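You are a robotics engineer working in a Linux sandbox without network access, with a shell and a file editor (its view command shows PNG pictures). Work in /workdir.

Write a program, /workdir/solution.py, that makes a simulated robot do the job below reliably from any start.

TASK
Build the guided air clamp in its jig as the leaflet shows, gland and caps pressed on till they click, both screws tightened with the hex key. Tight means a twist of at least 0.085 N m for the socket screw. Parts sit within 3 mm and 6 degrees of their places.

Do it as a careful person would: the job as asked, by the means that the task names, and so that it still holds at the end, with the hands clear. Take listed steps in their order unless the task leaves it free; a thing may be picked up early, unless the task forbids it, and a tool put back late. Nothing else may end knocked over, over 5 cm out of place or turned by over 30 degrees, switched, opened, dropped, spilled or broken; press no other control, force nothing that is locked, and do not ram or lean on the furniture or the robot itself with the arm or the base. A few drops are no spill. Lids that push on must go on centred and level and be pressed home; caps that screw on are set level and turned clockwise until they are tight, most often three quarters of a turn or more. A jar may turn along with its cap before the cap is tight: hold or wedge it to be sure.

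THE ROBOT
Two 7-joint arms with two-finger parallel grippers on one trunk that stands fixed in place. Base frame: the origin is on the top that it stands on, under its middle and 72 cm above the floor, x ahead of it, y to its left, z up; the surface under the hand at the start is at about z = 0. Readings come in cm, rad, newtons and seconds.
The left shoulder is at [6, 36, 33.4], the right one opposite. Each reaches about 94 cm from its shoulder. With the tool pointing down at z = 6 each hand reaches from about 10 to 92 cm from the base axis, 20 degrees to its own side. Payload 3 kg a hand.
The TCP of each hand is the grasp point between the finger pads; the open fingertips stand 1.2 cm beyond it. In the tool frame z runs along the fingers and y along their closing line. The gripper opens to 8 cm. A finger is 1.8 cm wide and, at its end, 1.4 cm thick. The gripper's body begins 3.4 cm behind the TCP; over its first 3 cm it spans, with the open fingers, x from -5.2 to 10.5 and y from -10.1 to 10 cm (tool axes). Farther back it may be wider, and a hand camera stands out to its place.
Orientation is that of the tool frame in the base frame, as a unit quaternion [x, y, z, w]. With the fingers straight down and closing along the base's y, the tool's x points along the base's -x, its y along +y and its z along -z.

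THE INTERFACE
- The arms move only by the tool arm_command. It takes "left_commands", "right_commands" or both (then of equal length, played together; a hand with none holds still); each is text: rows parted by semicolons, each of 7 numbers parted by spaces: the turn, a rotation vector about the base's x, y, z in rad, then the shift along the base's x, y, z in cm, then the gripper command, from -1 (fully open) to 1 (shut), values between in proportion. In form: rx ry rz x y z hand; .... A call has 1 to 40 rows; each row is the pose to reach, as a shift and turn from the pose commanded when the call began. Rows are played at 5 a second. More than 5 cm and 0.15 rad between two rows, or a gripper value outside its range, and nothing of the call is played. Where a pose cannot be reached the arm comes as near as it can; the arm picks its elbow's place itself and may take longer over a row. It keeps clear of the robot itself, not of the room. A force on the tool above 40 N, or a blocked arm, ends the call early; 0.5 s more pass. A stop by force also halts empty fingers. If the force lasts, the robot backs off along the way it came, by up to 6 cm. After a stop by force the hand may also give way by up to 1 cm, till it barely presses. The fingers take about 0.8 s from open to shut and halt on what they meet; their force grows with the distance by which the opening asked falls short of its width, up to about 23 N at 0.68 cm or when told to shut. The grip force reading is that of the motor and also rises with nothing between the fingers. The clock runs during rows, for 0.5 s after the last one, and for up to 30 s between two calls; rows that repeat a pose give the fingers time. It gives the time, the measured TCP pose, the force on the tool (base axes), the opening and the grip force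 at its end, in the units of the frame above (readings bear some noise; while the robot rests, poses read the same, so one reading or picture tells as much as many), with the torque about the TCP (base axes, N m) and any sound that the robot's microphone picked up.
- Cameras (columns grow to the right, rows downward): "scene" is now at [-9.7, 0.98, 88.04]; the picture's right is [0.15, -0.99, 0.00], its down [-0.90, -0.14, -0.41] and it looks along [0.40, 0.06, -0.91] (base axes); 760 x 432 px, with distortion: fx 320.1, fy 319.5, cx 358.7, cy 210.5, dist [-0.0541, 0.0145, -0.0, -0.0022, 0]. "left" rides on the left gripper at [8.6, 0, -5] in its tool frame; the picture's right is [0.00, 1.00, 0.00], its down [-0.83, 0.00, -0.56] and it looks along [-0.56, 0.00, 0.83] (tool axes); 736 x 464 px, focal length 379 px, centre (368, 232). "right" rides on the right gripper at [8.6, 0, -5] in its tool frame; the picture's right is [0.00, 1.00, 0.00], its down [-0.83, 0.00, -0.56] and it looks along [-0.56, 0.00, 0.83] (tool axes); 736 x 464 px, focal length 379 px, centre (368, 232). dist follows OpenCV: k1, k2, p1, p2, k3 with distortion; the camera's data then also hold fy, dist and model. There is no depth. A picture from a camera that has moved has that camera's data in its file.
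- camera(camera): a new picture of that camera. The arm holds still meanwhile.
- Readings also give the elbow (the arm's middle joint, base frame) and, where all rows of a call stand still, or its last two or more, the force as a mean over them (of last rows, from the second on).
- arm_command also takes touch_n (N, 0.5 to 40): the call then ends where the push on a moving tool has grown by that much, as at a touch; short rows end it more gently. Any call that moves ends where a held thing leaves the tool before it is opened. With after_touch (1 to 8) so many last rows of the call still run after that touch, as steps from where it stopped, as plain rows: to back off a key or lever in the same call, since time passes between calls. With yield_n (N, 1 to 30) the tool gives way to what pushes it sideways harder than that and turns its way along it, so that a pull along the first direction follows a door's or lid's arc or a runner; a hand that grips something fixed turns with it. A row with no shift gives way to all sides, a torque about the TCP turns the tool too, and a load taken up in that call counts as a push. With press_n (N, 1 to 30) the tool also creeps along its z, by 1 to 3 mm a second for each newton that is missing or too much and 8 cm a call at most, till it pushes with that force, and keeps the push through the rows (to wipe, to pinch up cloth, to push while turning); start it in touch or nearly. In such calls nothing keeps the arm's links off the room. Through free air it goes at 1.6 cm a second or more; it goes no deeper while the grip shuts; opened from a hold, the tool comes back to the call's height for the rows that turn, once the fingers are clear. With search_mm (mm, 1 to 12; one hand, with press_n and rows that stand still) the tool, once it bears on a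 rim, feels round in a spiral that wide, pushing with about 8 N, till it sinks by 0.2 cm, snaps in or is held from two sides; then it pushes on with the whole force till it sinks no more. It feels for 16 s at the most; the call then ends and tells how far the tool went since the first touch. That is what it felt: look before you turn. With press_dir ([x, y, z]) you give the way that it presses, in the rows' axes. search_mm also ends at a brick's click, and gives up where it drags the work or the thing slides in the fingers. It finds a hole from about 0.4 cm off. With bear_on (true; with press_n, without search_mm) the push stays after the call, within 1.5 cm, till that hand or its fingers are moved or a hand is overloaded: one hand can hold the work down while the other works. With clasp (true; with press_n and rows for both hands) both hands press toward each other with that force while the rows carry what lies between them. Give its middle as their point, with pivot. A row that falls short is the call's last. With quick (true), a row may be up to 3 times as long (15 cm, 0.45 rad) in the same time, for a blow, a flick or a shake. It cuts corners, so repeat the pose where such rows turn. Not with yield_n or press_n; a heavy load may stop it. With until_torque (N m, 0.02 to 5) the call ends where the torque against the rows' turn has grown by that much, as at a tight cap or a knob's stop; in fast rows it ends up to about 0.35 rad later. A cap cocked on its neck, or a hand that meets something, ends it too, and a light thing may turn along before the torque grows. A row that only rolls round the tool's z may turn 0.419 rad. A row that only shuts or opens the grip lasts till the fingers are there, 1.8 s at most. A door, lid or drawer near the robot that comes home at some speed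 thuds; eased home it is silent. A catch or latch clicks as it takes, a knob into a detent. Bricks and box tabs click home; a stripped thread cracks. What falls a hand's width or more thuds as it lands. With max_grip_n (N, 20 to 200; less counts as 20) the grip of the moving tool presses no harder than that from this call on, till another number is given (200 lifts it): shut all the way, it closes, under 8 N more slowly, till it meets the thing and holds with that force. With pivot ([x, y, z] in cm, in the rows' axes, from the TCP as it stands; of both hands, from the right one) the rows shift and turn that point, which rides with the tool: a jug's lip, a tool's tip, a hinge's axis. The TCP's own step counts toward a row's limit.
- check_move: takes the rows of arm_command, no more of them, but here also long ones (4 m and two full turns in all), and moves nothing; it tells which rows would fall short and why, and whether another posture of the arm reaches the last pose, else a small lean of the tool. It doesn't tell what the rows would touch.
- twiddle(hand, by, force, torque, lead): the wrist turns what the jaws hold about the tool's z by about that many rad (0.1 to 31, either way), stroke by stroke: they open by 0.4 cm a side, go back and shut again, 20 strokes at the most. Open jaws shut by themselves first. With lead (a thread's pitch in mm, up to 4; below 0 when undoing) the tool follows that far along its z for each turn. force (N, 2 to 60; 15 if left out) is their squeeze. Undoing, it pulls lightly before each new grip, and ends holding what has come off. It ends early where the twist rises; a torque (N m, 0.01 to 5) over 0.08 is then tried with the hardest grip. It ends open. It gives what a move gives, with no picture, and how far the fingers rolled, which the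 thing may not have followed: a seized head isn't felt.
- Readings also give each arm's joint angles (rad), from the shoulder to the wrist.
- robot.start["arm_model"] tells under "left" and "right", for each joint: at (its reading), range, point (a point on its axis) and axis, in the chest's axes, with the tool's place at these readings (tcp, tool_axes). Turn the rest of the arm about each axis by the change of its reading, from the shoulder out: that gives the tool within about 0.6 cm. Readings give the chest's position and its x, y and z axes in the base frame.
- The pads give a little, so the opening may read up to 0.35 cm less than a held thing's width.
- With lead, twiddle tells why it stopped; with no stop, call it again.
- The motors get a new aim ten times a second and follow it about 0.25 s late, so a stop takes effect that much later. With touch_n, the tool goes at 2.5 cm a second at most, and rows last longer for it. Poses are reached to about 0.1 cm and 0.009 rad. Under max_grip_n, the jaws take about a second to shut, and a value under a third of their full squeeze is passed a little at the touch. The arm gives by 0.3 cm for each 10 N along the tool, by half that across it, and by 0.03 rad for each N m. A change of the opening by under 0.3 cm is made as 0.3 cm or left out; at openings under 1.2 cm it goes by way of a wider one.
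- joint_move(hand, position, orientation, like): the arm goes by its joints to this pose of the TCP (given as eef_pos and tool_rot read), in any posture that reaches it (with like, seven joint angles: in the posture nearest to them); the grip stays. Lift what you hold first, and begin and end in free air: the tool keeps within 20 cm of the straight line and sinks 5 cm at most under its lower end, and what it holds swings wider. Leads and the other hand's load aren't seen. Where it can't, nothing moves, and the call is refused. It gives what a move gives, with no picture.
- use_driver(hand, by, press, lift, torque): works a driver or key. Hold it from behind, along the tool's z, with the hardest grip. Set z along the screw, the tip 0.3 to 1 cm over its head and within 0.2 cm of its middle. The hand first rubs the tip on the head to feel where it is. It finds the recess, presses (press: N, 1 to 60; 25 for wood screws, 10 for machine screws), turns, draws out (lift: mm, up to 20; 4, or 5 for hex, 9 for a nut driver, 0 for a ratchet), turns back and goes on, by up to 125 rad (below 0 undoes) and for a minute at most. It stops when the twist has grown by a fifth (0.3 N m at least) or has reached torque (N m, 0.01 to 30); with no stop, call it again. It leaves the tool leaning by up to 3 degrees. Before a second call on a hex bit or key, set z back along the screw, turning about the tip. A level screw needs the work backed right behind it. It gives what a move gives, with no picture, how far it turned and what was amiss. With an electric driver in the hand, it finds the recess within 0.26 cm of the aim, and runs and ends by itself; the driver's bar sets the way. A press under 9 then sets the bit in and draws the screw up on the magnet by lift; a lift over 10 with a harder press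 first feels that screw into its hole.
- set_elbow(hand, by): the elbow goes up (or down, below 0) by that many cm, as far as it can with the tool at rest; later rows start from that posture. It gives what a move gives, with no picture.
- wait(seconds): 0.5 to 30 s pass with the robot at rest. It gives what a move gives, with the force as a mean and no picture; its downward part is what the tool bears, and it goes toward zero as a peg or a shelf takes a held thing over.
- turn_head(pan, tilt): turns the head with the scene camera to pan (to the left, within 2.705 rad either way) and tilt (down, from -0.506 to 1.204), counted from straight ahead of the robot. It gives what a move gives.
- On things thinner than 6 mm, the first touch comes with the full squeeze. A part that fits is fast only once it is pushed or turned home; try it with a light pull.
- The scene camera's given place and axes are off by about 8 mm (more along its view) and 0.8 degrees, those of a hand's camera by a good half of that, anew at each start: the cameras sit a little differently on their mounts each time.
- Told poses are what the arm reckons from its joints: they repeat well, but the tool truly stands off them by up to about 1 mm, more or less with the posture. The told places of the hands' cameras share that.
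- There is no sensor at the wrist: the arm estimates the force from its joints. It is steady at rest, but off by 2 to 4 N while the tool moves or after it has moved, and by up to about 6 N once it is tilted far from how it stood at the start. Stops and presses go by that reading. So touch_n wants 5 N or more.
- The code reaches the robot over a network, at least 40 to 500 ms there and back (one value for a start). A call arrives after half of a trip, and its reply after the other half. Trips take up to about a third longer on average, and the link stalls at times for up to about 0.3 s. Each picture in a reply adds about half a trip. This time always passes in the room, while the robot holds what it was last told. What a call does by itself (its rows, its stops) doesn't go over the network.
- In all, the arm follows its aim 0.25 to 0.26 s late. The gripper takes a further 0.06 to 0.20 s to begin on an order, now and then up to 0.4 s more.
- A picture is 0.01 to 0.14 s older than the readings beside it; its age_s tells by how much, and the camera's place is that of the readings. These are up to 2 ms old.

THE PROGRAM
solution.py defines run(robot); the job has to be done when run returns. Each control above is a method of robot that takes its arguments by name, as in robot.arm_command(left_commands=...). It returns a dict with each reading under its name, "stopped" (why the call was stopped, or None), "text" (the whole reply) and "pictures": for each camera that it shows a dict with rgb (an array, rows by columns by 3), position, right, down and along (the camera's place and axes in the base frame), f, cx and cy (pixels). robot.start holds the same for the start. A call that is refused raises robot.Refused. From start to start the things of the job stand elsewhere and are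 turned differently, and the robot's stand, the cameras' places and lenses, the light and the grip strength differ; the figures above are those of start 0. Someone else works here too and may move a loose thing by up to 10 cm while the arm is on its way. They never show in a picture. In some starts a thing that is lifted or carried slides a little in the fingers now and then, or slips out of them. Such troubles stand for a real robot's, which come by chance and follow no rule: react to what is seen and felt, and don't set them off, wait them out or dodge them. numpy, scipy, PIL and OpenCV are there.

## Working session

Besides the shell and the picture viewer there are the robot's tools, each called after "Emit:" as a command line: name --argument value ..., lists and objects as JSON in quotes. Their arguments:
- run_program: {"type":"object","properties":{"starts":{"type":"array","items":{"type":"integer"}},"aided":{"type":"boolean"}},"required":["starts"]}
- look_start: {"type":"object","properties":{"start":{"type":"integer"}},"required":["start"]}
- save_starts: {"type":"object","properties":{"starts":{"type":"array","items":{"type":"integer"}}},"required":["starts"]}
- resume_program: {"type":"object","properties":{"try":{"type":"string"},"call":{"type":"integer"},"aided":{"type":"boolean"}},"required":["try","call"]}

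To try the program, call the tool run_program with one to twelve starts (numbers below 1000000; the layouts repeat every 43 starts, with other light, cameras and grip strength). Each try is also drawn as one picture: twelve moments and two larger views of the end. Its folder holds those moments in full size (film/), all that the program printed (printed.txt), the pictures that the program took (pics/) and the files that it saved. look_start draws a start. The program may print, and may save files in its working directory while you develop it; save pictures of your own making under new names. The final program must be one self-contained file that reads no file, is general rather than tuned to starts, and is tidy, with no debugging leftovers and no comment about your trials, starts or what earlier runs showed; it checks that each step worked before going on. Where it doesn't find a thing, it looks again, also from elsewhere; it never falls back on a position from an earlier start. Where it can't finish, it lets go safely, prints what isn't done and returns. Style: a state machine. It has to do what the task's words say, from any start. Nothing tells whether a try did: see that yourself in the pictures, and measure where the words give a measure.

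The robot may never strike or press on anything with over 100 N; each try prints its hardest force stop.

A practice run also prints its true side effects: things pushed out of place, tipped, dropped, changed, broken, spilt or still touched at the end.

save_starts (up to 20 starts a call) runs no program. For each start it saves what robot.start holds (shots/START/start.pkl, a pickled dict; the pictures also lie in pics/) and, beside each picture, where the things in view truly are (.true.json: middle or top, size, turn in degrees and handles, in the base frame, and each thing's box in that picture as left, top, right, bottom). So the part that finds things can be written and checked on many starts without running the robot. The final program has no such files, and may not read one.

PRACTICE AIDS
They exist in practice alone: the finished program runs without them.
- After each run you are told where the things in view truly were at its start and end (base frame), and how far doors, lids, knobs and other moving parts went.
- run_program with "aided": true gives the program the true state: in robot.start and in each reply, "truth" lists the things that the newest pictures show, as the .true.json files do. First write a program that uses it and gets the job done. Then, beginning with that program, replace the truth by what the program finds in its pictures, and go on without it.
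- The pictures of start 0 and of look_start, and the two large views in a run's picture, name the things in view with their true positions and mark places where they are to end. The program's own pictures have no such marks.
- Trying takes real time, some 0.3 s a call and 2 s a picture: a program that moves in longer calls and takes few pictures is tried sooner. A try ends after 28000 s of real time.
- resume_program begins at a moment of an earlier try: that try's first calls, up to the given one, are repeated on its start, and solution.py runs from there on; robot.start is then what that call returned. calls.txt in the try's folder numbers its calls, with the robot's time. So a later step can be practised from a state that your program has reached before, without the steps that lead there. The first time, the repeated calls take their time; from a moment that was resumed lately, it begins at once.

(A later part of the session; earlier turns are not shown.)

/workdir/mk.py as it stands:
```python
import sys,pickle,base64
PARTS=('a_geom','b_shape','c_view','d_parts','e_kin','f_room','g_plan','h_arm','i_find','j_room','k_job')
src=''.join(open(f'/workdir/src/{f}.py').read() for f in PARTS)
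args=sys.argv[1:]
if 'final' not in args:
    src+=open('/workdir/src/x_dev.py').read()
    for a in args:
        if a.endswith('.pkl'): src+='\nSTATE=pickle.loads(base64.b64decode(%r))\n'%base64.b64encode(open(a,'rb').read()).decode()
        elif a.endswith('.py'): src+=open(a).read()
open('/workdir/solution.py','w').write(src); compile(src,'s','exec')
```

```bash
cd /workdir; for s in 27 28 31; do echo == $s; grep -n "SEEK\|DROP\|PLAN\|FAKE\|PRINT\|STRAIGHT\|SEAT\|END\|height\|touch_=15" runs/066_start$s/log.txt | cut -c1-170 | awk '/height/{h=h" "$3; next} {if(h)print "   heights"h; h=""; print}'; done
```

```text
== 27
6:   PLAN key left seat c0.4 tilt 0 from [ 43.96 -27.04   7.43] grip [ 0.   -0.   13.45] w 1.92
10:PRINT DROP key [38.49 -8.86 12.66]
14:PRINT The key slipped out of the fingers.
17:   SEEK key [38.49 -8.86  7.04] -> (array([42.96, -8.75,  1.  ]), 'tilt', 90, '') v26
19:   PLAN key left aside [52.48 25.91  1.  ] c4.4 tilt 25 from [42.96 -8.75  1.  ] grip [ 0.    0.95 13.1 ] w 6.32
25:PRINT The key slipped out of the fingers.
28:   SEEK key [36.16 -7.15  7.04] -> (array([42.48, -8.85,  1.  ]), 'tilt', 90, '') v32
30:   PLAN key left aside [56.   24.96  1.  ] c4.2 tilt 25 from [42.48 -8.85  1.  ] grip [ 0.    0.58 13.1 ] w 6.32
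   heights -0.00
39:   PLAN key left seat c5.1 tilt -20 from [55.99 32.01  0.99] grip [-0.    0.55 13.1 ] w 6.32
44:   FAKE swivel 0.13
48:   STRAIGHT [ 0.15 -0.   -0.  ] 9 w 6.36
   heights 4.41 0.03
57:      SEAT key None v40
61:      SEAT key 0.15 v41
63:   PLAN key left seat c0.5 tilt 0 from [ 43.92 -27.03   7.42] grip [-0.    0.   13.45] w 1.92
68:PRINT DROP key [ 40.08 -15.55  17.83]
72:PRINT The key slipped out of the fingers.
75:   SEEK key [ 40.08 -15.55   7.04] -> (array([26.58, -2.18,  0.97]), 'tilt', 90, '') v47
77:   PLAN key left seat c10.9? tilt 40 from [26.58 -2.18  0.97] grip [ 0.    0.62 13.1 ] w 6.32
81:   FAKE swivel -0.13
85:   STRAIGHT [-0.15  0.   -0.  ] 9 w 6.36
   heights 4.42 0.03
93:      SEAT key -0.09 v51
95:   PLAN key left seat c0.4 tilt 0 from [ 43.92 -27.03   7.42] grip [-0.    0.   13.45] w 1.92
99:PRINT DROP key [ 33.38 -17.37  15.48]
103:PRINT The key slipped out of the fingers.
106:   SEEK key [ 33.38 -17.37   7.04] -> (array([ 4.94, -7.4 ,  0.97]), 'tilt', 90, '') v57
108:   PLAN block left aside [36. 38.  0.] c5.0 tilt 45 from [  9.55 -11.11   1.5 ] grip [ 2.93 -0.    2.13] w 2.4
   heights -0.02
118:   PLAN key right seat c5.6 tilt 40 from [ 4.94 -7.4   0.97] grip [-0.    0.62 13.1 ] w 6.32
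122:   FAKE swivel 0.13
126:   STRAIGHT [-0.15  0.    0.  ] 9 w 6.36
   heights 4.57 0.03
134:      SEAT key -0.0 v65
137:PRINT The clamp is built, both screws are tight and the key is back in its holder.
138:END 653.5
== 28
6:   PLAN key left seat c0.4 tilt 0 from [ 38.87 -21.99   7.43] grip [ 0.    0.   13.45] w 1.92
10:PRINT DROP key [27.72 -7.08 10.02]
13:PRINT The key slipped out of the fingers.
16:   SEEK key [27.72 -7.07  7.04] -> (array([ 27.68, -24.44,   7.15]), 'tilt', 180, '') v26
18:   PLAN key left aside [ 27.52 -28.09   1.  ] c12.1 tilt 55 from [ 27.68 -24.44   7.15] grip [0.   1.05 8.22] w 0.55
   heights -0.23
26:   PLAN key right seat c6.2 tilt 30 from [ 24.06 -22.09   1.  ] grip [-0.    0.59 13.1 ] w 6.32
30:   FAKE swivel 0.13
34:   STRAIGHT [-0.15  0.    0.  ] 9 w 6.35
   heights 4.68 4.66 4.68 0.08
47:      SEAT key -0.03 v34
49:   PLAN key left seat c0.5 tilt 0 from [ 38.92 -21.98   7.37] grip [ 0.    0.   13.45] w 1.92
54:PRINT DROP key [29.18 -6.89 16.61]
57:PRINT The key slipped out of the fingers.
60:   SEEK key [29.18 -6.88  7.04] -> (array([22.33, -3.24,  1.31]), 'tilt', 81, '') v40
62:   PLAN key right seat c5.7 tilt 10 from [22.33 -3.24  1.31] grip [ 0.02  0.54 12.48] w 6.32
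66:   FAKE swivel 0.0
70:   STRAIGHT [-0.15  0.   -0.  ] 9 w 6.39
   heights 4.66 4.68 4.66 4.65 4.66 4.67 4.65 4.68 4.66 4.65 4.66 4.65 4.65
100:   STRAIGHT [-0.15  0.   -0.  ] 9 w 6.35
   heights 4.59 4.61 4.61 4.59 4.59 4.61 4.60 4.60 4.62 4.60 4.60 4.61 4.59 4.61 4.60 4.60 4.58 4.60 4.59 4.60 4.60 4.61 4.59
150:   STRAIGHT [ 0.15 -0.    0.  ] 9 w 6.35
   heights 4.65 4.66 4.63 4.63 4.63 4.65 4.65 4.64 4.65 4.62 4.66 4.64 4.64 4.64 4.66 4.64 0.94
191:      SEAT key -0.05 v46
193:   PLAN key left seat c0.5 tilt 0 from [ 38.92 -21.98   7.37] grip [ 0.    0.   13.45] w 1.92
197:PRINT DROP key [26.62  9.92 17.6 ]
201:PRINT The key slipped out of the fingers.
204:   SEEK key [26.62  9.92  7.04] -> (array([20.86,  9.03,  1.9 ]), 'tilt', 96, 'TRUE [20.8, 9.1, 1.9] tilt 97 yaw 77.0') v52
206:   PLAN key right aside [ 59.03 -30.     1.  ] c5.0 tilt 25 from [20.86  9.03  1.9 ] grip [-0.    0.96  9.04] w 0.55
   heights -0.10
215:   PLAN key left seat c5.1 tilt -20 from [ 51.99 -29.94   1.03] grip [-0.    0.54 13.1 ] w 6.32
223:   FAKE swivel -0.13
226:   STRAIGHT [ 0.15  0.   -0.  ] 9 w 6.35
   heights 4.78 4.78 4.78 4.78 4.78 4.79 4.79 4.79 4.79 0.21
252:      SEAT key -0.04 v60
255:PRINT The clamp is built, both screws are tight and the key is back in its holder.
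256:END 862.8
== 31
7:   PLAN key left seat c0.4 tilt 0 from [ 43.99 -26.93   7.45] grip [ 0.    0.   13.45] w 1.92
11:PRINT DROP key [ 34.98 -12.07  16.8 ]
15:PRINT The key slipped out of the fingers.
18:   SEEK key [ 34.98 -12.08   7.04] -> (array([24.91,  6.22,  3.05]), 'tilt', 98, '') v27
20:   PLAN key right aside [14.35 -2.87  4.05] c2.7 tilt 0 from [24.91  6.22  3.05] grip [-0.53  1.43 -0.18] w 0
25:   SEEK key [24.91  6.22  3.05] -> (array([25.02,  6.02,  2.4 ]), 'tilt', 92, '') v32
27:   PLAN key right aside [19.5   8.67  2.62] c0.0 tilt 0 from [25.02  6.02  2.4 ] grip [-3.53  2.09 13.06] w 0
33:   SEEK key [25.02  6.02  2.4 ] -> (array([24.53,  6.59,  0.99]), 'tilt', 90, '') v37
35:   PLAN key right aside [ 28.96 -40.     1.  ] c5.1 tilt 25 from [24.53  6.59  0.99] grip [0.   0.97 9.15] w 0.55
   heights -0.05
44:   PLAN key right seat c4.5 tilt 20 from [ 36.04 -40.01   0.98] grip [ 0.    0.55 13.1 ] w 6.32
49:   FAKE swivel 0.0
53:   STRAIGHT [0.15 0.   0.  ] 9 w 6.36
   heights 4.67 4.65 4.66 4.67 4.66 4.66 4.67 4.68 4.68 4.66 4.66 4.67 4.66
83:   STRAIGHT [0.15 0.   0.  ] 9 w 6.34
   heights 4.72 4.72 4.71 4.74 4.72 4.73 4.73 4.74 4.74 4.73 4.74 4.73 0.12
114:      SEAT key None v46
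118:      SEAT key -0.25 v47
120:   PLAN key left seat c0.5 tilt 0 from [ 44.02 -26.92   7.46] grip [-0.    0.   13.45] w 1.92
125:PRINT DROP key [ 29.75 -10.86  12.68]
128:PRINT The key slipped out of the fingers.
131:   SEEK key [ 29.74 -10.86   7.04] -> (array([ 48.58, -14.57,   1.25]), 'tilt', 90, '') v53
133:   PLAN key right seat c7.6 tilt -20 from [ 48.58 -14.57   1.25] grip [-0.05  0.53 13.8 ] w 6.32
138:   FAKE swivel -0.13
142:   STRAIGHT [ 0.15  0.   -0.  ] 9 w 6.38
   heights 4.92 4.92 4.93 4.92 4.91 4.90 4.92 4.93 4.93 4.91 4.92 4.91 4.91
172:   STRAIGHT [-0.15  0.    0.  ] 9 w 6.36
   heights 4.90 4.90 4.90 4.88 4.90 4.89 4.91 4.89 4.92 4.90 4.90 4.90 4.90 4.91 4.91 4.90 4.90 4.91 4.92 0.29
219:      SEAT key None v58
223:      SEAT key -0.08 v59
225:   PLAN key left seat c0.5 tilt 0 from [ 44.02 -26.92   7.46] grip [-0.    0.   13.45] w 1.92
229:PRINT DROP key [27.07 -9.14 12.42]
233:PRINT The key slipped out of the fingers.
236:   SEEK key [27.06 -9.14  7.04] -> (array([  7.93, -21.01,   1.01]), 'tilt', 90, '') v65
238:   PLAN key right seat c14.1! tilt 20 from [  7.93 -21.01   1.01] grip [ 0.    0.54 13.1 ] w 6.32
242:   FAKE swivel 0.0
246:   STRAIGHT [ 0.15 -0.    0.  ] 9 w 6.34
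   heights 0.04
254:      SEAT key None v69
258:      SEAT key None v70
259:   SEEK key [ 44.02 -26.92   7.46] -> (array([ 28.17, -22.08,   0.98]), 'tilt', 90, '') v74
261:   PLAN key right seat c6.9 tilt 30 from [ 28.17 -22.08   0.98] grip [ 0.    0.6  12.05] w 6.32
266:   FAKE swivel -0.13
270:   STRAIGHT [0.15 0.   0.  ] 9 w 6.36
   heights 4.62 4.63 4.64 4.64 4.63 4.63 4.62 4.64 0.10
292:      SEAT key -0.12 v78
295:PRINT The clamp is built, both screws are tight and the key is back in its holder.
296:END 1092.1
```

```bash
cd /workdir && python mk.py
```

```text
(no output)
```

Emit:
run_program --starts '[150,147,148,151,152,153,154,156,157,158,159,160]' --aided true

```text
start 150: the program ran to its end; ended at 1454 s after 724 calls; force stops 0; side effects: none; picture: runs/067_start150/film.png
truly, at the start (base frame, cm): cylinder body middle [16.4, 10.9, 3.0], turned -18.0 degrees; piston middle [36.7, 29.5, 5.2], turned -51.0 degrees; bumper ring middle [31.4, 23.4, 0.5], turned 86.0 degrees; guide bush middle [35.0, 40.1, 1.3], turned -165.0 degrees; guide rod middle [44.0, 35.5, 5.6], turned -90.0 degrees; guide bush middle [40.0, -3.1, 1.3], turned -97.0 degrees; guide rod middle [44.0, 29.5, 5.6], turned -90.0 degrees; push plate middle [23.2, -13.0, 0.6], turned -23.0 degrees; seal plate middle [33.5, -1.2, 0.4], turned 77.0 degrees; port block middle [27.9, -32.5, 1.5], turned 91.0 degrees; rod gland middle [34.3, 46.1, 0.9], turned 36.0 degrees; lock cap middle [47.9, 5.2, 0.8], turned 172.0 degrees; lock cap middle [8.7, -18.2, 0.8], turned 129.0 degrees; lock cap middle [28.0, -1.5, 0.8], turned -136.0 degrees; socket screw middle [41.0, 20.8, 1.9], turned 37.0 degrees; socket screw middle [52.9, -0.6, 1.9], turned -46.0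 degrees
truly, at the end (base frame, cm): cylinder body middle [33.7, 10.0, 3.8], turned -91.0 degrees; guide bush middle [35.0, 13.0, 6.5], turned 79.0 degrees; guide bush middle [34.9, 7.0, 6.5], turned 30.0 degrees; guide rod middle [34.9, 7.0, 6.8], turned -91.0 degrees; push plate middle [35.0, 10.0, 10.4], turned -91.0 degrees; seal plate middle [28.8, -26.4, 0.4], turned -164.0 degrees; port block middle [31.7, 10.0, 5.2], turned -92.0 degrees; rod gland middle [35.0, 10.0, 6.9], turned 50.0 degrees; lock cap middle [34.9, 7.0, 11.8], turned -176.0 degrees; lock cap middle [35.0, 13.0, 11.8], turned 40.0 degrees; lock cap middle [35.0, 10.0, 11.8], turned -137.0 degrees; socket screw middle [31.7, 7.0, 3.9], turned 39.0 degrees; tee handle hex key middle [44.0, -16.9, 7.5], turned -90.0 degrees; leaflet middle [66.9, 10.3, 13.3], turned -87.0 degrees
The bush slipped out of the fingers.
The bush slipped out of the fingers.
The clamp is built, both screws are tight and the key is back in its holder.

start 147: the program ran to its end; ended at 1437 s after 604 calls; force stops 0; side effects: none; picture: runs/067_start147/film.png
truly, at the start (base frame, cm): cylinder body middle [30.8, 26.4, 3.0], turned 66.0 degrees; piston middle [21.5, 30.7, 5.2], turned -89.0 degrees; bumper ring middle [22.3, 6.7, 0.5], turned 28.0 degrees; guide bush middle [19.9, 2.1, 1.3], turned 173.0 degrees; guide rod middle [44.0, 35.5, 5.6], turned -90.0 degrees; guide bush middle [48.9, 26.7, 1.3], turned 26.0 degrees; guide rod middle [44.0, 29.5, 5.6], turned -90.0 degrees; push plate middle [32.9, -10.8, 0.6], turned -103.0 degrees; seal plate middle [10.0, -9.1, 0.4], turned 102.0 degrees; port block middle [26.1, -32.5, 1.5], turned 84.0 degrees; rod gland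 middle [40.9, 7.8, 0.9], turned 31.0 degrees; lock cap middle [36.3, -0.5, 0.8], turned -136.0 degrees; lock cap middle [31.1, -0.5, 0.8], turned -45.0 degrees; lock cap middle [34.1, -19.5, 0.8], turned 172.0 degrees; socket screw middle [40.5, 24.1, 1.9], turned -18.0 degrees; socket screw middle [24.8, 0.1, 1.9], turned -36.0 degrees
truly, at the end (base frame, cm): cylinder body middle [33.7, 10.0, 3.8], turned -91.0 degrees; guide bush middle [35.0, 7.0, 6.5], turned 157.0 degrees; guide bush middle [35.1, 12.9, 6.5], turned 111.0 degrees; guide rod middle [35.0, 7.0, 6.8], turned -92.0 degrees; push plate middle [35.0, 10.0, 10.4], turned -91.0 degrees; seal plate middle [31.7, 10.1, 3.3], turned -91.0 degrees; port block middle [31.8, 10.1, 5.2], turned -91.0 degrees; rod gland middle [35.0, 10.0, 6.9], turned 22.0 degrees; lock cap middle [35.0, 7.0, 11.8], turned -123.0 degrees; lock cap middle [35.0, 10.0, 11.8], turned -48.0 degrees; lock cap middle [35.1, 12.9, 11.8], turned -118.0 degrees; socket screw middle [31.7, 13.0, 4.2], turned -28.0 degrees; socket screw middle [31.7, 7.0, 4.2], turned -54.0 degrees; tee handle hex key middle [44.0, -17.1, 7.5], turned -89.0 degrees
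The body slipped out of the fingers.
The clamp is built, both screws are tight and the key is back in its holder.

start 148: the program ran to its end; ended at 1309 s after 603 calls; force stops 0; side effects: none; picture: runs/067_start148/film.png
truly, at the start (base frame, cm): cylinder body middle [46.6, 42.1, 3.0], turned 93.0 degrees; piston middle [30.6, 33.6, 5.2], turned -95.0 degrees; bumper ring middle [10.7, 11.2, 0.5], turned -116.0 degrees; guide bush middle [45.2, 8.3, 1.3], turned 141.0 degrees; guide rod middle [39.0, 30.5, 5.6], turned -90.0 degrees; guide bush middle [19.8, 12.5, 1.3], turned 30.0 degrees; guide rod middle [39.0, 24.5, 5.6], turned -90.0 degrees; push plate middle [33.6, -7.5, 0.6], turned 91.0 degrees; seal plate middle [29.8, -25.8, 0.4], turned 76.0 degrees; port block middle [28.3, -39.0, 1.5], turned 130.0 degrees; rod gland middle [22.5, 19.1, 0.9], turned 78.0 degrees; lock cap middle [20.4, -9.5, 0.8], turned 27.0 degrees; lock cap middle [42.6, -29.5, 0.8], turned 110.0 degrees; lock cap middle [19.9, 7.1, 0.8], turned -171.0 degrees; tee handle hex key middle [39.0, -22.0, 7.5], turned -90.0 degrees; leaflet middle [59.9, -6.9, 13.3], turned -94.0 degrees
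truly, at the end (base frame, cm): cylinder body middle [28.7, 5.0, 3.8], turned -91.0 degrees; push plate middle [30.0, 5.0, 10.4], turned 90.0 degrees; seal plate middle [26.7, 5.0, 3.3], turned 89.0 degrees; port block middle [26.7, 5.1, 5.2], turned -91.0 degrees; rod gland middle [30.0, 5.0, 6.9], turned 79.0 degrees; lock cap middle [30.1, 2.0, 11.8], turned 25.0 degrees; lock cap middle [30.1, 8.0, 11.8], turned 140.0 degrees; lock cap middle [30.0, 5.0, 11.8], turned 156.0 degrees; tee handle hex key middle [39.0, -22.0, 7.5], turned -90.0 degrees; leaflet middle [59.9, -6.9, 13.3], turned -94.0 degrees
The clamp is built, both screws are tight and the key is back in its holder.

start 151: the program ran to its end; ended at 1103 s after 547 calls; force stops 0; side effects: none; picture: runs/067_start151/film.png
truly, at the start (base frame, cm): cylinder body middle [36.4, 42.3, 3.0], turned -149.0 degrees; piston middle [30.5, 25.3, 5.2], turned -73.0 degrees; bumper ring middle [27.1, 19.2, 0.5], turned -140.0 degrees; guide bush middle [20.6, 20.1, 1.3], turned -4.0 degrees; guide rod middle [39.0, 30.5, 5.6], turned -90.0 degrees; guide bush middle [26.3, -17.5, 1.3], turned 3.0 degrees; guide rod middle [39.0, 24.5, 5.6], turned -90.0 degrees; push plate middle [45.6, -6.5, 0.6], turned 119.0 degrees; seal plate middle [20.2, -6.6, 0.4], turned -165.0 degrees; port block middle [9.9, -11.6, 1.5], turned -111.0 degrees; rod gland middle [48.0, 29.4, 0.9], turned -90.0 degrees; lock cap middle [35.4, 3.6, 0.8], turned -47.0 degrees; lock cap middle [47.1, 12.7, 0.8], turned -46.0 degrees; lock cap middle [18.8, 10.3, 0.8], turned -120.0 degrees; socket screw middle [22.7, -33.4, 1.9], turned 98.0 degrees; socket screw middle [48.3, 2.7, 1.9], turned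 -15.0 degrees
truly, at the end (base frame, cm): cylinder body middle [28.7, 4.9, 3.8], turned -90.0 degrees; piston middle [30.1, 5.0, 6.8], turned -58.0 degrees; guide bush middle [30.0, 7.9, 6.5], turned 68.0 degrees; guide rod middle [30.1, 1.9, 6.8], turned -94.0 degrees; guide bush middle [30.0, 1.9, 6.5], turned 93.0 degrees; guide rod middle [35.4, 4.0, 0.5], turned -10.0 degrees; push plate middle [45.6, -6.5, 0.6], turned 119.0 degrees; seal plate middle [20.2, -6.6, 0.4], turned -165.0 degrees; port block middle [9.9, -11.6, 1.5], turned -111.0 degrees; rod gland middle [30.0, 4.9, 6.9], turned -83.0 degrees; lock cap middle [35.5, -1.8, 0.8], turned 3.0 degrees; lock cap middle [47.1, 12.7, 0.8], turned -46.0 degrees; lock cap middle [18.8, 10.3, 0.8], turned -120.0 degrees; socket screw middle [22.7, -33.4, 1.9], turned 98.0 degrees; socket screw middle [48.3, 2.7, 1.9], turned -15.0 degrees; leaflet middle [63.0, 10.5, 13.3], turned -91.0 degrees
The rod slipped out of the fingers.
The rod slipped out of the fingers.
Not done: fit the rod, fit the plate, fit the cap, fit the cap, fit the cap, fit the seal, fit the block, fit the screw, fit the screw, tighten a screw, tighten a screw, put the key back.

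start 152: the program ran to its end; ended at 1313 s after 638 calls; force stops 0; side effects: none; picture: runs/067_start152/film.png
truly, at the start (base frame, cm): cylinder body middle [30.4, 45.9, 3.0], turned -102.0 degrees; piston middle [22.7, 24.2, 5.2], turned -97.0 degrees; bumper ring middle [30.9, 37.6, 0.5], turned -125.0 degrees; guide bush middle [29.9, 31.5, 1.3], turned -80.0 degrees; guide rod middle [44.0, 30.5, 5.6], turned -90.0 degrees; guide bush middle [48.9, -5.8, 1.3], turned 1.0 degrees; guide rod middle [44.0, 24.5, 5.6], turned -90.0 degrees; push plate middle [31.4, -29.6, 0.6], turned -175.0 degrees; seal plate middle [26.1, -5.0, 0.4], turned -174.0 degrees; port block middle [24.3, -39.8, 1.5], turned -59.0 degrees; rod gland middle [36.9, 22.0, 0.9], turned 5.0 degrees; lock cap middle [25.8, 0.7, 0.8], turned -79.0 degrees; lock cap middle [15.4, -10.0, 0.8], turned -7.0 degrees; lock cap middle [50.7, -11.7, 0.8], turned -58.0 degrees; socket screw middle [39.2, 26.9, 1.9], turned -17.0 degrees; leaflet middle [66.9, 8.2, 13.3], turned -88.0 degrees
truly, at the end (base frame, cm): cylinder body middle [33.7, 5.0, 3.8], turned -91.0 degrees; push plate middle [35.0, 5.0, 10.4], turned 89.0 degrees; seal plate middle [31.7, 5.0, 3.3], turned 91.0 degrees; port block middle [31.7, 5.1, 5.2], turned 89.0 degrees; rod gland middle [35.0, 5.0, 6.9], turned 0.0 degrees; lock cap middle [34.9, 2.1, 11.8], turned -111.0 degrees; lock cap middle [35.0, 5.0, 11.8], turned 53.0 degrees; lock cap middle [35.1, 8.0, 11.8], turned 2.0 degrees; tee handle hex key middle [44.0, -22.0, 7.5], turned -91.0 degrees; leaflet middle [66.9, 8.2, 13.3], turned -88.0 degrees
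The clamp is built, both screws are tight and the key is back in its holder.

start 153: the program ran to its end; ended at 1710 s after 865 calls; force stops 0; side effects: none; picture: runs/067_start153/film.png
truly, at the start (base frame, cm): cylinder body middle [18.4, 15.3, 3.0], turned -173.0 degrees; piston middle [27.7, 15.2, 5.2], turned -72.0 degrees; bumper ring middle [37.4, 26.1, 0.5], turned 15.0 degrees; guide bush middle [50.1, -18.4, 1.3], turned 38.0 degrees; guide rod middle [44.0, 25.5, 5.6], turned -90.0 degrees; guide bush middle [18.7, -8.2, 1.3], turned 123.0 degrees; guide rod middle [44.0, 19.5, 5.6], turned -90.0 degrees; push plate middle [17.0, 2.6, 0.6], turned 46.0 degrees; seal plate middle [8.0, -17.4, 0.4], turned -81.0 degrees; port block middle [35.0, -13.6, 1.5], turned -30.0 degrees; rod gland middle [23.3, 32.8, 0.9], turned -105.0 degrees; lock cap middle [19.7, -19.7, 0.8], turned 102.0 degrees; lock cap middle [33.3, 14.1, 0.8], turned -63.0 degrees; lock cap middle [51.4, -26.7, 0.8], turned -86.0 degrees; socket screw middle [49.1, -5.0, 1.9], turned 150.0 degrees; socket screw middle [49.7, 1.0, 1.9], turned -135.0 degrees
truly, at the end (base frame, cm): cylinder body middle [33.7, 0.0, 3.8], turned -91.0 degrees; guide bush middle [35.1, 3.0, 6.5], turned -56.0 degrees; guide bush middle [35.0, -3.0, 6.5], turned 157.0 degrees; push plate middle [35.1, 0.0, 10.4], turned 89.0 degrees; seal plate middle [31.7, 0.0, 3.3], turned 89.0 degrees; port block middle [31.7, 0.0, 5.2], turned -90.0 degrees; rod gland middle [35.0, 0.0, 6.9], turned -95.0 degrees; lock cap middle [35.1, -3.0, 11.8], turned 145.0 degrees; lock cap middle [35.0, 0.0, 11.8], turned -95.0 degrees; lock cap middle [35.1, 3.0, 11.8], turned -104.0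 degrees; tee handle hex key middle [44.0, -26.8, 7.5], turned -90.0 degrees; leaflet middle [63.8, 5.8, 13.3], turned -88.0 degrees
The body slipped out of the fingers.
The bush slipped out of the fingers.
The bush slipped out of the fingers.
The clamp is built, both screws are tight and the key is back in its holder.

start 154: the program ran to its end; ended at 1443 s after 668 calls; force stops 0; side effects: none; picture: runs/067_start154/film.png
truly, at the start (base frame, cm): cylinder body middle [13.6, 0.1, 3.0], turned -87.0 degrees; piston middle [24.2, -0.2, 5.2], turned -67.0 degrees; bumper ring middle [21.1, -11.2, 0.5], turned 52.0 degrees; guide bush middle [10.4, -15.5, 1.3], turned -164.0 degrees; guide rod middle [44.0, 5.5, 5.6], turned -90.0 degrees; guide bush middle [31.1, -7.7, 1.3], turned 118.0 degrees; guide rod middle [44.0, -0.5, 5.6], turned -90.0 degrees; push plate middle [47.4, -59.7, 0.6], turned -119.0 degrees; seal plate middle [51.4, -30.0, 0.4], turned 105.0 degrees; port block middle [24.2, -20.2, 1.5], turned 39.0 degrees; rod gland middle [32.2, 15.8, 0.9], turned -180.0 degrees; lock cap middle [25.3, -26.5, 0.8], turned -106.0 degrees; lock cap middle [49.9, -19.8, 0.8], turned 92.0 degrees; socket screw middle [52.4, -39.8, 1.9], turned 40.0 degrees; tee handle hex key middle [44.0, -47.0, 7.5], turned -90.0 degrees; leaflet middle [67.1, -25.9, 13.3], turned -88.0 degrees
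truly, at the end (base frame, cm): cylinder body middle [33.7, -20.0, 3.8], turned -91.0 degrees; piston middle [35.0, -20.0, 6.8], turned -22.0 degrees; guide bush middle [35.1, -17.0, 6.5], turned -77.0 degrees; guide rod middle [35.0, -17.0, 6.8], turned -134.0 degrees; guide bush middle [34.9, -23.0, 6.5], turned 126.0 degrees; guide rod middle [34.9, -23.0, 6.8], turned -134.0 degrees; push plate middle [35.0, -20.0, 10.4], turned 89.0 degrees; seal plate middle [31.6, -19.9, 3.3], turned 89.0 degrees; port block middle [31.8, -19.9, 5.2], turned 89.0 degrees; rod gland middle [35.0, -20.0, 6.9], turned 98.0 degrees; lock cap middle [34.9, -23.0, 11.8], turned -135.0 degrees; lock cap middle [35.0, -20.0, 11.8], turned 106.0 degrees; lock cap middle [35.0, -17.0, 11.8], turned 83.0 degrees; socket screw middle [31.7, -23.0, 4.2], turned -133.0 degrees; socket screw middle [31.7, -17.0, 4.2], turned -23.0 degrees; tee handle hex key middle [44.0, -46.9, 7.5], turned -91.0 degrees
The clamp is built, both screws are tight and the key is back in its holder.

start 156: the program ran to its end; ended at 1273 s after 648 calls; force stops 0; side effects: none; picture: runs/067_start156/film.png
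truly, at the start (base frame, cm): cylinder body middle [32.8, 17.3, 3.0], turned -77.0 degrees; piston middle [18.0, 19.0, 5.2], turned -76.0 degrees; bumper ring middle [38.4, 27.3, 0.5], turned 109.0 degrees; guide bush middle [49.5, 14.4, 1.3], turned 143.0 degrees; guide rod middle [44.0, 25.5, 5.6], turned -90.0 degrees; guide bush middle [17.7, 12.6, 1.3], turned 172.0 degrees; guide rod middle [44.0, 19.5, 5.6], turned -90.0 degrees; push plate middle [21.3, -20.5, 0.6], turned 81.0 degrees; seal plate middle [49.4, -27.1, 0.4], turned -93.0 degrees; port block middle [9.6, -11.1, 1.5], turned 142.0 degrees; rod gland middle [16.5, -1.5, 0.9], turned 62.0 degrees; lock cap middle [26.8, -14.8, 0.8], turned 44.0 degrees; lock cap middle [48.9, -7.7, 0.8], turned -163.0 degrees; lock cap middle [50.3, 7.6, 0.8], turned 174.0 degrees; socket screw middle [12.1, -23.0, 1.9], turned -41.0 degrees; tee handle hex key middle [44.0, -27.0, 7.5], turned -90.0 degrees
truly, at the end (base frame, cm): cylinder body middle [33.7, 0.0, 3.8], turned -91.0 degrees; push plate middle [35.0, 0.0, 10.4], turned 91.0 degrees; seal plate middle [31.7, 0.0, 3.3], turned 89.0 degrees; port block middle [31.7, 0.1, 5.2], turned -91.0 degrees; rod gland middle [35.0, 0.0, 6.9], turned 64.0 degrees; lock cap middle [35.0, 0.0, 11.8], turned 74.0 degrees; lock cap middle [35.0, -3.0, 11.8], turned 151.0 degrees; lock cap middle [35.0, 3.0, 11.8], turned 144.0 degrees; tee handle hex key middle [44.0, -26.8, 7.5], turned -90.0 degrees; leaflet middle [64.0, -1.8, 13.3], turned -94.0 degrees
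The clamp is built, both screws are tight and the key is back in its holder.

start 157: the program ran to its end; ended at 1424 s after 648 calls; force stops 0; side effects: none; picture: runs/067_start157/film.png
truly, at the start (base frame, cm): cylinder body middle [17.1, 21.8, 3.0], turned -110.0 degrees; piston middle [32.8, 17.0, 5.2], turned -114.0 degrees; bumper ring middle [22.7, 7.0, 0.5], turned 113.0 degrees; guide bush middle [28.1, 17.5, 1.3], turned 118.0 degrees; guide rod middle [39.0, 30.5, 5.6], turned -90.0 degrees; guide bush middle [33.0, -5.6, 1.3], turned 4.0 degrees; guide rod middle [39.0, 24.5, 5.6], turned -90.0 degrees; push plate middle [13.7, 1.1, 0.6], turned -14.0 degrees; seal plate middle [46.1, 3.6, 0.4], turned -101.0 degrees; port block middle [10.0, -13.3, 1.5], turned 103.0 degrees; rod gland middle [30.5, 38.2, 0.9], turned -88.0 degrees; lock cap middle [24.3, -10.1, 0.8], turned 174.0 degrees; lock cap middle [15.9, -5.1, 0.8], turned -27.0 degrees; lock cap middle [25.1, -36.3, 0.8], turned -18.0 degrees; leaflet middle [60.6, 4.4, 13.3], turned -88.0 degrees; tee handle hex key middle [39.0, -22.0, 7.5], turned -90.0 degrees
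truly, at the end (base frame, cm): cylinder body middle [28.7, 5.0, 3.8], turned -91.0 degrees; push plate middle [30.0, 4.9, 10.4], turned -90.0 degrees; seal plate middle [26.7, 5.0, 3.3], turned -91.0 degrees; port block middle [26.7, 5.0, 5.2], turned -91.0 degrees; rod gland middle [30.0, 5.0, 6.9], turned -164.0 degrees; lock cap middle [30.0, 5.0, 11.8], turned -160.0 degrees; lock cap middle [30.0, 1.9, 11.8], turned -44.0 degrees; lock cap middle [30.1, 7.9, 11.8], turned -109.0 degrees; tee handle hex key middle [39.0, -21.8, 7.5], turned -90.0 degrees; leaflet middle [60.6, 4.4, 13.3], turned -88.0 degrees
The clamp is built, both screws are tight and the key is back in its holder.

start 158: the program ran to its end; ended at 1373 s after 630 calls; force stops 0; side effects: none; picture: runs/067_start158/film.png
truly, at the start (base frame, cm): cylinder body middle [19.6, 18.3, 3.0], turned 145.0 degrees; piston middle [36.2, 30.5, 5.2], turned -73.0 degrees; bumper ring middle [25.3, 4.4, 0.5], turned 132.0 degrees; guide bush middle [19.8, -3.6, 1.3], turned 10.0 degrees; guide rod middle [44.0, 25.5, 5.6], turned -90.0 degrees; guide bush middle [31.5, 17.9, 1.3], turned 146.0 degrees; guide rod middle [44.0, 19.5, 5.6], turned -90.0 degrees; push plate middle [20.2, -9.0, 0.6], turned 180.0 degrees; seal plate middle [14.6, -16.7, 0.4], turned -148.0 degrees; port block middle [36.9, -16.3, 1.5], turned 148.0 degrees; rod gland middle [43.6, 38.8, 0.9], turned 149.0 degrees; lock cap middle [12.6, -1.5, 0.8], turned 129.0 degrees; lock cap middle [39.4, 12.6, 0.8], turned 35.0 degrees; lock cap middle [30.2, 10.9, 0.8], turned 89.0 degrees; socket screw middle [36.7, -28.4, 1.9], turned 105.0 degrees; socket screw middle [47.1, -33.3, 1.9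], turned 94.0 degrees
truly, at the end (base frame, cm): cylinder body middle [33.7, 0.0, 3.8], turned -91.0 degrees; guide bush middle [35.0, -3.0, 6.5], turned -12.0 degrees; guide bush middle [35.0, 3.0, 6.5], turned 112.0 degrees; push plate middle [35.0, 0.0, 10.4], turned -90.0 degrees; seal plate middle [31.7, 0.1, 3.3], turned 89.0 degrees; port block middle [31.7, 0.1, 5.2], turned -91.0 degrees; rod gland middle [35.0, 0.0, 6.9], turned 139.0 degrees; lock cap middle [35.0, 3.0, 11.8], turned 129.0 degrees; lock cap middle [35.0, 0.0, 11.8], turned 4.0 degrees; lock cap middle [35.0, -3.0, 11.8], turned -1.0 degrees; tee handle hex key middle [44.0, -26.9, 7.5], turned -91.0 degrees; leaflet middle [63.8, 0.8, 13.3], turned -88.0 degrees
The clamp is built, both screws are tight and the key is back in its holder.

start 159: the program ran to its end; ended at 2086 s after 657 calls; force stops 0; side effects: none; picture: runs/067_start159/film.png
truly, at the start (base frame, cm): cylinder body middle [26.8, 15.1, 3.0], turned -72.0 degrees; piston middle [28.5, 27.6, 5.2], turned -94.0 degrees; bumper ring middle [36.5, 13.4, 0.5], turned 169.0 degrees; guide bush middle [30.3, -10.2, 1.3], turned 13.0 degrees; guide rod middle [44.0, 25.5, 5.6], turned -90.0 degrees; guide bush middle [36.8, 29.0, 1.3], turned 77.0 degrees; guide rod middle [44.0, 19.5, 5.6], turned -90.0 degrees; push plate middle [19.0, 1.9, 0.6], turned -137.0 degrees; seal plate middle [15.4, -16.8, 0.4], turned 87.0 degrees; port block middle [28.7, -27.8, 1.5], turned 102.0 degrees; rod gland middle [52.0, 17.7, 0.9], turned -33.0 degrees; lock cap middle [51.1, -7.4, 0.8], turned -55.0 degrees; lock cap middle [35.4, -23.4, 0.8], turned -82.0 degrees; lock cap middle [38.6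, -9.7, 0.8], turned 171.0 degrees; tee handle hex key middle [44.0, -27.0, 7.5], turned -90.0 degrees; leaflet middle [66.4, 5.1, 13.3], turned -89.0 degrees
truly, at the end (base frame, cm): cylinder body middle [33.7, 0.0, 3.8], turned -90.0 degrees; guide bush middle [35.0, -3.0, 6.5], turned -82.0 degrees; guide rod middle [35.0, -3.0, 6.8], turned 126.0 degrees; push plate middle [34.9, 0.0, 10.4], turned -87.0 degrees; seal plate middle [15.4, -16.8, 0.4], turned 87.0 degrees; port block middle [28.7, -27.8, 1.5], turned 102.0 degrees; rod gland middle [35.0, 0.0, 6.9], turned -33.0 degrees; lock cap middle [35.0, -3.0, 11.8], turned 132.0 degrees; lock cap middle [46.4, -31.7, 0.9], turned 143.0 degrees; lock cap middle [34.9, 0.0, 11.8], turned -117.0 degrees; tee handle hex key middle [44.0, -27.0, 7.5], turned -90.0 degrees
The cap slipped out of the fingers.
Trouble: the cap does not go in.
Trouble: the cap does not go in.
Trouble: the cap does not go in.
Trouble: the cap does not go in.
Trouble: the cap does not go in.
Trouble: the cap does not go in.
Trouble: the cap does not go in.
Not done: fit the cap, fit the seal, fit the block, fit the screw, fit the screw, tighten a screw, tighten a screw, put the key back.
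The cap slipped out of the fingers.
Not done: fit the cap, fit the seal, fit the block, fit the screw, fit the screw, tighten a screw, tighten a screw, put the key back.

start 160: the program ran to its end; ended at 1365 s after 615 calls; force stops 0; side effects: none; picture: runs/067_start160/film.png
truly, at the start (base frame, cm): cylinder body middle [17.8, 11.3, 3.0], turned 114.0 degrees; piston middle [34.8, 31.2, 5.2], turned -92.0 degrees; bumper ring middle [41.8, 34.0, 0.5], turned 164.0 degrees; guide bush middle [18.1, 23.6, 1.3], turned 37.0 degrees; guide rod middle [44.0, 25.5, 5.6], turned -90.0 degrees; guide bush middle [50.6, 5.0, 1.3], turned -78.0 degrees; guide rod middle [44.0, 19.5, 5.6], turned -90.0 degrees; push plate middle [34.6, 12.1, 0.6], turned 76.0 degrees; seal plate middle [33.2, -15.4, 0.4], turned 141.0 degrees; port block middle [27.7, -27.1, 1.5], turned -44.0 degrees; rod gland middle [15.0, -6.1, 0.9], turned -105.0 degrees; lock cap middle [19.7, 0.1, 0.8], turned 29.0 degrees; lock cap middle [24.6, 0.7, 0.8], turned 121.0 degrees; lock cap middle [24.5, -4.0, 0.8], turned -85.0 degrees; tee handle hex key middle [44.0, -27.0, 7.5], turned -90.0 degrees; leaflet middle [64.5, 4.2, 13.3], turned -92.0 degrees
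truly, at the end (base frame, cm): cylinder body middle [33.7, 0.0, 3.8], turned -91.0 degrees; push plate middle [35.0, 0.0, 10.4], turned 90.0 degrees; seal plate middle [31.6, 0.0, 3.3], turned -91.0 degrees; port block middle [31.7, 0.0, 5.2], turned 90.0 degrees; rod gland middle [35.0, 0.0, 6.9], turned -121.0 degrees; lock cap middle [35.0, 2.9, 11.8], turned -7.0 degrees; lock cap middle [35.0, 0.0, 11.8], turned 99.0 degrees; lock cap middle [35.0, -3.0, 11.8], turned -86.0 degrees; tee handle hex key middle [44.0, -27.0, 7.5], turned -91.0 degrees; leaflet middle [64.5, 4.2, 13.3], turned -92.0 degrees
The clamp is built, both screws are tight and the key is back in its holder.
```

```bash
cd /workdir; L=runs/067_start150/log.txt; n=$(grep -n "choose.* seal" $L | head -1 | cut -d: -f1); sed -n "$n,+75p" $L | cut -c1-190
```

```text
choose call 382 t=803 seal
   PLAN seal left aside [30. -6.  0.] c0.2 tilt 35 from [33.46 -1.15  0.35] grip [0.  0.  1.6] w 2.36
grasp call 385 t=808 
      sight v85 [-0.01 -0.01 -0.  ] [-0.   0.   0.1] 0.98/139
      [3 ] z=1.66 err [0.02 0.02 0.03] f [-1.6, 0.0, 1.8] w 2.31   
set_down call 393 t=824 
      inspect v86 [ 0.01  0.   -0.05] [-0.   1.5  0. ] 0.87/111
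      [15 touch_=6] z=1.62 err [-0.02 -0.05  0.37] f [-3.0, 0.5, 0.7] w 2.31 stopped in row 15 (left hand): the force on the tool changed  
      height 0.02
      sight v87 [ 0.03 -0.02  0.  ] [-0.   0.  -0.2] 0.97/160
choose call 401 t=836 seal
   PLAN seal right seat c3.4 tilt 20 from [30.02 -6.07  0.33] grip [-0.   -0.25  1.52] w 7.97
      SWING left to [55.4 38.3 35. ] at [55.42, 38.36, 35.05] like [ 0.03 -0.02  0.03  2.02 -0.29  1.42 -0.48] got [ 0.52 -0.02 -0.45  2.02 -0.3   1.42 -0.48] None
grasp call 409 t=855 
      sight v89 [0.06 0.03 0.01] [ 0.   0.  -0.1] 1.00/196
      [20 touch_=16] z=1.70 err [-0.08 -0.13  1.78] f [-0.7, -1.0, -0.6] w 8.01 stopped in row 4 (right hand): the force on the tool changed  
insert call 419 t=876 
      inspect v90 [ 0.15 -0.04 -0.11] [ 0.1 -0.1  0. ] 0.30/184
      inspect v90 [ 0.14 -0.02 -0.19] [0.  0.6 0.1] 0.27/184
      inspect v90 [ 0.02 -0.02 -0.04] [ 0.1  0.5 -0. ] 0.24/184
      inspect v90 [ 0.08 -0.03 -0.03] [0.1 0.4 0. ] 0.28/182
      inspect v90 [-0.04  0.01  0.  ] [-0.  -0.8  0. ] 0.12/193
      inspect v90 [ 0.11 -0.02 -0.21] [ 0.  -0.5  0. ] 0.27/184
      inspect v90 [ 0.18 -0.05 -0.23] [0.1 1.5 0.1] 0.30/184
      measure_work v90 [0.07 0.02 0.01] [-0.1  0.  -0.1] 0.81/320
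      [17 touch_=6] z=5.58 err [-0.03  0.09  1.44] f [-2.1, -2.0, -0.3] w 7.91 stopped in row 4 (right hand): the force on the tool changed  
      height 1.09
      [10 press_=10 search=3] z=4.58 err [-0.22 -0.16 -1.  ] f [-0.3, -0.4, 1.7] w 7.91 stopped in row 10 (right hand): it sank and bears again, or   
      [18 touch_=15] z=4.59 err [ 2.34 -0.    0.01] f [-0.2, -0.1, 0.6] w 8.01 stopped in row 8 (right hand): the force on the tool changed  
check_seat call 428 t=894 
      measure_work v91 [-0.   -0.01  0.03] [-0.  -0.  -0.1] 0.57/192
      measure_work v91 [-0.   -0.01  0.02] [-0.  -0.  -0.1] 0.58/192
      seen_in_seat v91 [0. 0. 0.] [] 0.00/0
      seen_in_seat v91 [0. 0. 0.] [] 0.00/0
      SEAT seal None v91
      measure_work v92 [-0.02 -0.08 -0.04] [-0.   0.  -0.2] 0.81/586
      seen_in_seat v92 [-0.09  0.02 -0.13] [] 0.68/171
      seen_in_seat v92 [-0.17  0.03 -0.2 ] [] 0.63/198
      SEAT seal -0.13 v92
choose call 432 t=899 block
   PLAN block right seat c1.3 tilt 50 from [ 27.94 -32.5    1.41] grip [-0.   -0.4   3.38] w 3.45
grasp call 435 t=902 
      sight v94 [-0.09  0.02 -0.  ] [-0.   0.  -0.2] 0.13/239
      sight v94 [-0.25  0.58  0.  ] [-0.   0.  -3.9] 0.19/219
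back_off call 437 t=910 
search call 438 t=913 
   SEEK block [ 27.94 -32.5    1.41] -> (array([ 27.88, -32.49,   1.46]), 'tilt', 0, 'TRUE [27.9, -32.5, 1.5] tilt 0 yaw 91.0') v98
choose call 447 t=920 block
   PLAN block right seat c1.3 tilt 50 from [ 27.88 -32.49   1.46] grip [-0.   -0.4   3.38] w 3.45
grasp call 450 t=922 
      sight v100 [-0.04  0.04 -0.  ] [-0.  -0.   0.5] 0.13/239
      sight v100 [-0.2   0.45  0.  ] [ 0.   0.  -3.8] 0.17/224
back_off call 452 t=930 
search call 453 t=932 
   SEEK block [ 27.88 -32.49   1.46] -> (array([ 27.9 , -32.47,   1.49]), 'tilt', 0, 'TRUE [27.9, -32.5, 1.5] tilt 0 yaw 91.0') v104
choose call 462 t=940 block
   PLAN block right seat c1.3 tilt 50 from [ 27.9  -32.47   1.49] grip [-0.   -0.4   3.38] w 3.45
grasp call 465 t=942 
      sight v106 [-0.07  0.03 -0.  ] [-0.   0.  -0.1] 0.14/239
      sight v106 [-0.3   0.64  0.  ] [ 0.  -0.  -3.5] 0.21/218
back_off call 467 t=949 
search call 468 t=952 
   SEEK block [ 27.9  -32.47   1.49] -> (array([ 27.9 , -32.47,   1.46]), 'tilt', 0, 'TRUE [27.9, -32.5, 1.5] tilt 0 yaw 91.0') v110
choose call 477 t=961 block
   PLAN block right seat c1.3 tilt 50 from [ 27.9  -32.47   1.46] grip [-0.   -0.4   3.38] w 3.45
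grasp call 480 t=963 
      sight v112 [-0.05  0.02 -0.  ] [ 0.   0.  -0.2] 0.16/239
      sight v112 [-0.31  0.64  0.  ] [ 0.   0.  -3.2] 0.22/218
back_off call 482 t=971 
search call 483 t=974 
   SEEK block [ 27.9  -32.47   1.46] -> (array([ 27.9 , -32.48,   1.47]), 'tilt', 0, 'TRUE [27.9, -32.5, 1.5] tilt 0 yaw 91.0') v116
choose call 492 t=982 block
   PLAN block right seat c1.3 tilt 50 from [ 27.9  -32.48   1.47] grip [-0.   -0.4   3.38] w 3.45
grasp call 495 t=984 
      sight v118 [-0.05 -0.01 -0.  ] [-0.   0.  -0.2] 0.17/239
      sight v118 [-0.05 -0.01 -0.  ] [-0.   0.  -0.2] 0.18/239
```

```bash
cd /workdir && L=runs/067_start151/log.txt; n=$(grep -n "choose.* rod" $L | head -1 | cut -d: -f1); sed -n "$n,\$p" $L | grep -v REFUSED | cut -c1-190 | tail -70
```

```text
      sight v56 [-0.02 -0.01 -0.  ] [-0.  0. -0.] 0.65/112
      sight v56 [-0.02 -0.   -0.  ] [-0. -0.  0.] 0.67/112
      [3 ] z=8.39 err [0. 0. 0.] f [0.5, 0.9, -1.2] w 0.94   
      SWING left to [30.   2.1 25.9] at [37.49, 15.83, 26.11] like [ 0.97 -0.1   0.    2.34 -0.03  1.25 -0.07] got [ 0.57 -0.22  0.02  2.47 -0.04  1.25 -0.11] stopped (left hand): the held t
note_drop call 239 t=535 
PRINT The rod slipped out of the fingers.
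back_off call 239 t=535 
search call 240 t=537 
   SEEK rod [37.46 15.87  5.2 ] -> (array([36.68, 10.57,  0.5 ]), 'tilt', 91, 'TRUE [36.7, 10.5, 0.5] tilt 90 yaw -12.0') v60
choose call 249 t=547 rod
   PLAN rod left seat c0.2 tilt 30 from [39.02 30.54  5.61] grip [0.   0.   7.99] w 1
grasp call 252 t=552 
      sight v62 [-0.01  0.01 -0.  ] [ 0. -0. -0.] 0.75/112
      [3 ] z=8.39 err [0. 0. 0.] f [2.3, -0.6, 1.0] w 0.9   
      [10 ] z=19.83 err [ 0.04 -0.05 -6.16] f [0.7, 0.7, -1.4] w 0.0 stopped in row 6 (left hand): the held thing left the tool;   
note_drop call 258 t=566 
PRINT The rod slipped out of the fingers.
back_off call 258 t=566 
search call 260 t=568 
   SEEK rod [39.07 30.45  5.2 ] -> (array([38.96, 30.5 ,  5.62]), 'tilt', 0, 'TRUE [39.0, 30.4, 5.6] tilt 0 yaw -79.0') v68
choose call 273 t=584 rod
   PLAN rod left seat c0.2 tilt 30 from [38.96 30.5   5.62] grip [ 0.   -0.    7.99] w 1
grasp call 276 t=588 
      sight v70 [ 0.   -0.02 -0.  ] [-0. -0. -0.] 0.79/112
      [3 ] z=8.41 err [ 0.   -0.01  0.01] f [0.6, -0.8, 0.5] w 0.94   
insert call 284 t=606 
      inspect v71 [-0.03  0.01  0.04] [-0.  -0.2 -0. ] 0.73/78
      inspect v71 [-0.06 -0.02 -0.1 ] [-0. -0. -0.] 0.81/78
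      measure_work v71 [ 0.02 -0.07  0.03] [-0.   0.   0.1] 0.85/605
      height 0.05
check_seat call 292 t=622 
      measure_work v72 [ 0.03 -0.08  0.04] [-0.1 -0.1 -0. ] 0.87/619
      seen_in_seat v72 [ 0.01  0.   -0.05] [] 0.82/98
      seen_in_seat v72 [-0.03  0.08 -0.15] [] 0.65/100
      SEAT rod -0.05 v72
choose call 294 t=625 rod
   PLAN rod right aside [36.32  8.81  0.59] c2.6 tilt 0 from [36.68 10.57  0.5 ] grip [1.78 0.59 0.1 ] w 0
drag call 302 t=660 
      [10 touch_=8] z=3.35 err [-0.07 -0.04 -0.01] f [0.6, -1.1, -0.5] w 0.0   
      [14 touch_=5] z=2.19 err [ 0.05 -0.    0.43] f [-0.3, -0.6, -0.8] w 0.0 stopped in row 14 (right hand): the force on the tool change  
back_off call 305 t=676 
search call 307 t=681 
   SEEK rod [36.68 10.57  0.5 ] -> (array([35.36,  4.  ,  0.5 ]), 'tilt', 91, 'TRUE [35.4, 4.0, 0.5] tilt 90 yaw -10.0') v77
choose call 316 t=692 rod
doubt call 316 t=692 
   SEEK rod [35.36  4.    0.5 ] -> None v101
search call 364 t=759 
   SEEK rod [35.36  4.    0.5 ] -> (array([35.34,  4.04,  0.5 ]), 'tilt', 90, 'TRUE [35.4, 4.0, 0.5] tilt 90 yaw -10.0') v105
choose call 372 t=769 rod
doubt call 372 t=769 
   SEEK rod [35.34  4.04  0.5 ] -> None v138
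search call 438 t=858 
   SEEK rod [35.34  4.04  0.5 ] -> (array([35.36,  4.05,  0.5 ]), 'tilt', 90, 'TRUE [35.4, 4.0, 0.5] tilt 90 yaw -10.0') v142
choose call 446 t=867 rod
doubt call 446 t=867 
   SEEK rod [35.36  4.05  0.5 ] -> (array([ 8.45, 26.91,  5.2 ]), 'tilt', 0, 'TRUE [30.1, 1.9, 6.8] tilt 0 yaw -94.0') v153
choose call 470 t=910 rod
   PLAN rod left aside [30. 20.  0.] c12.9! tilt 70 from [ 8.45 26.91  5.2 ] grip [1.05 0.   7.76] w 1
      SWING right to [ 61.2 -20.1  32.8] at [61.2, -20.14, 32.84] like [0.1  0.01 0.05 2.15 0.77 0.91 0.82] got [ 0.56  0.01 -0.42  2.15  0.78  0.92  0.81] None
      CHECK left hand would fall short: row 2, 3, 4 (row 2: the arm would meet the robot's body; short by 1.6 cm and 0.0 rad; no clear posture reaches the last pose from here)
   PLAN rod left aside [30. 20.  0.] c15.5! tilt -50 from [ 8.45 26.91  5.2 ] grip [-1.05  0.    7.96] w 1
      CHECK left hand would fall short: row 2, 3, 4 (row 2: the arm would meet the robot's body; short by 1.6 cm and 0.0 rad; no clear posture reaches the last pose from here)
   PLAN rod right aside [16. 16.  0.] c15.6! tilt -45 from [ 8.45 26.91  5.2 ] grip [-1.05  0.    7.98] w 1
doubt call 489 t=981 
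      [9 ] z=27.59 err [-0.07 -0.22 -8.84] f [-0.4, 1.7, -1.4] w 7.99   
   SEEK rod [ 8.45 26.91  5.2 ] -> (array([35.3 ,  4.05,  0.5 ]), 'tilt', 91, 'TRUE [35.4, 4.0, 0.5] tilt 90 yaw -10.0') v174
choose call 545 t=1100 rod
give_up call 545 t=1100 
PRINT Not done: fit the rod, fit the plate, fit the cap, fit the cap, fit the cap, fit the seal, fit the block, fit the screw, fit the screw, tighten a screw, tighten a screw, put the key ba
END 1103.2
```

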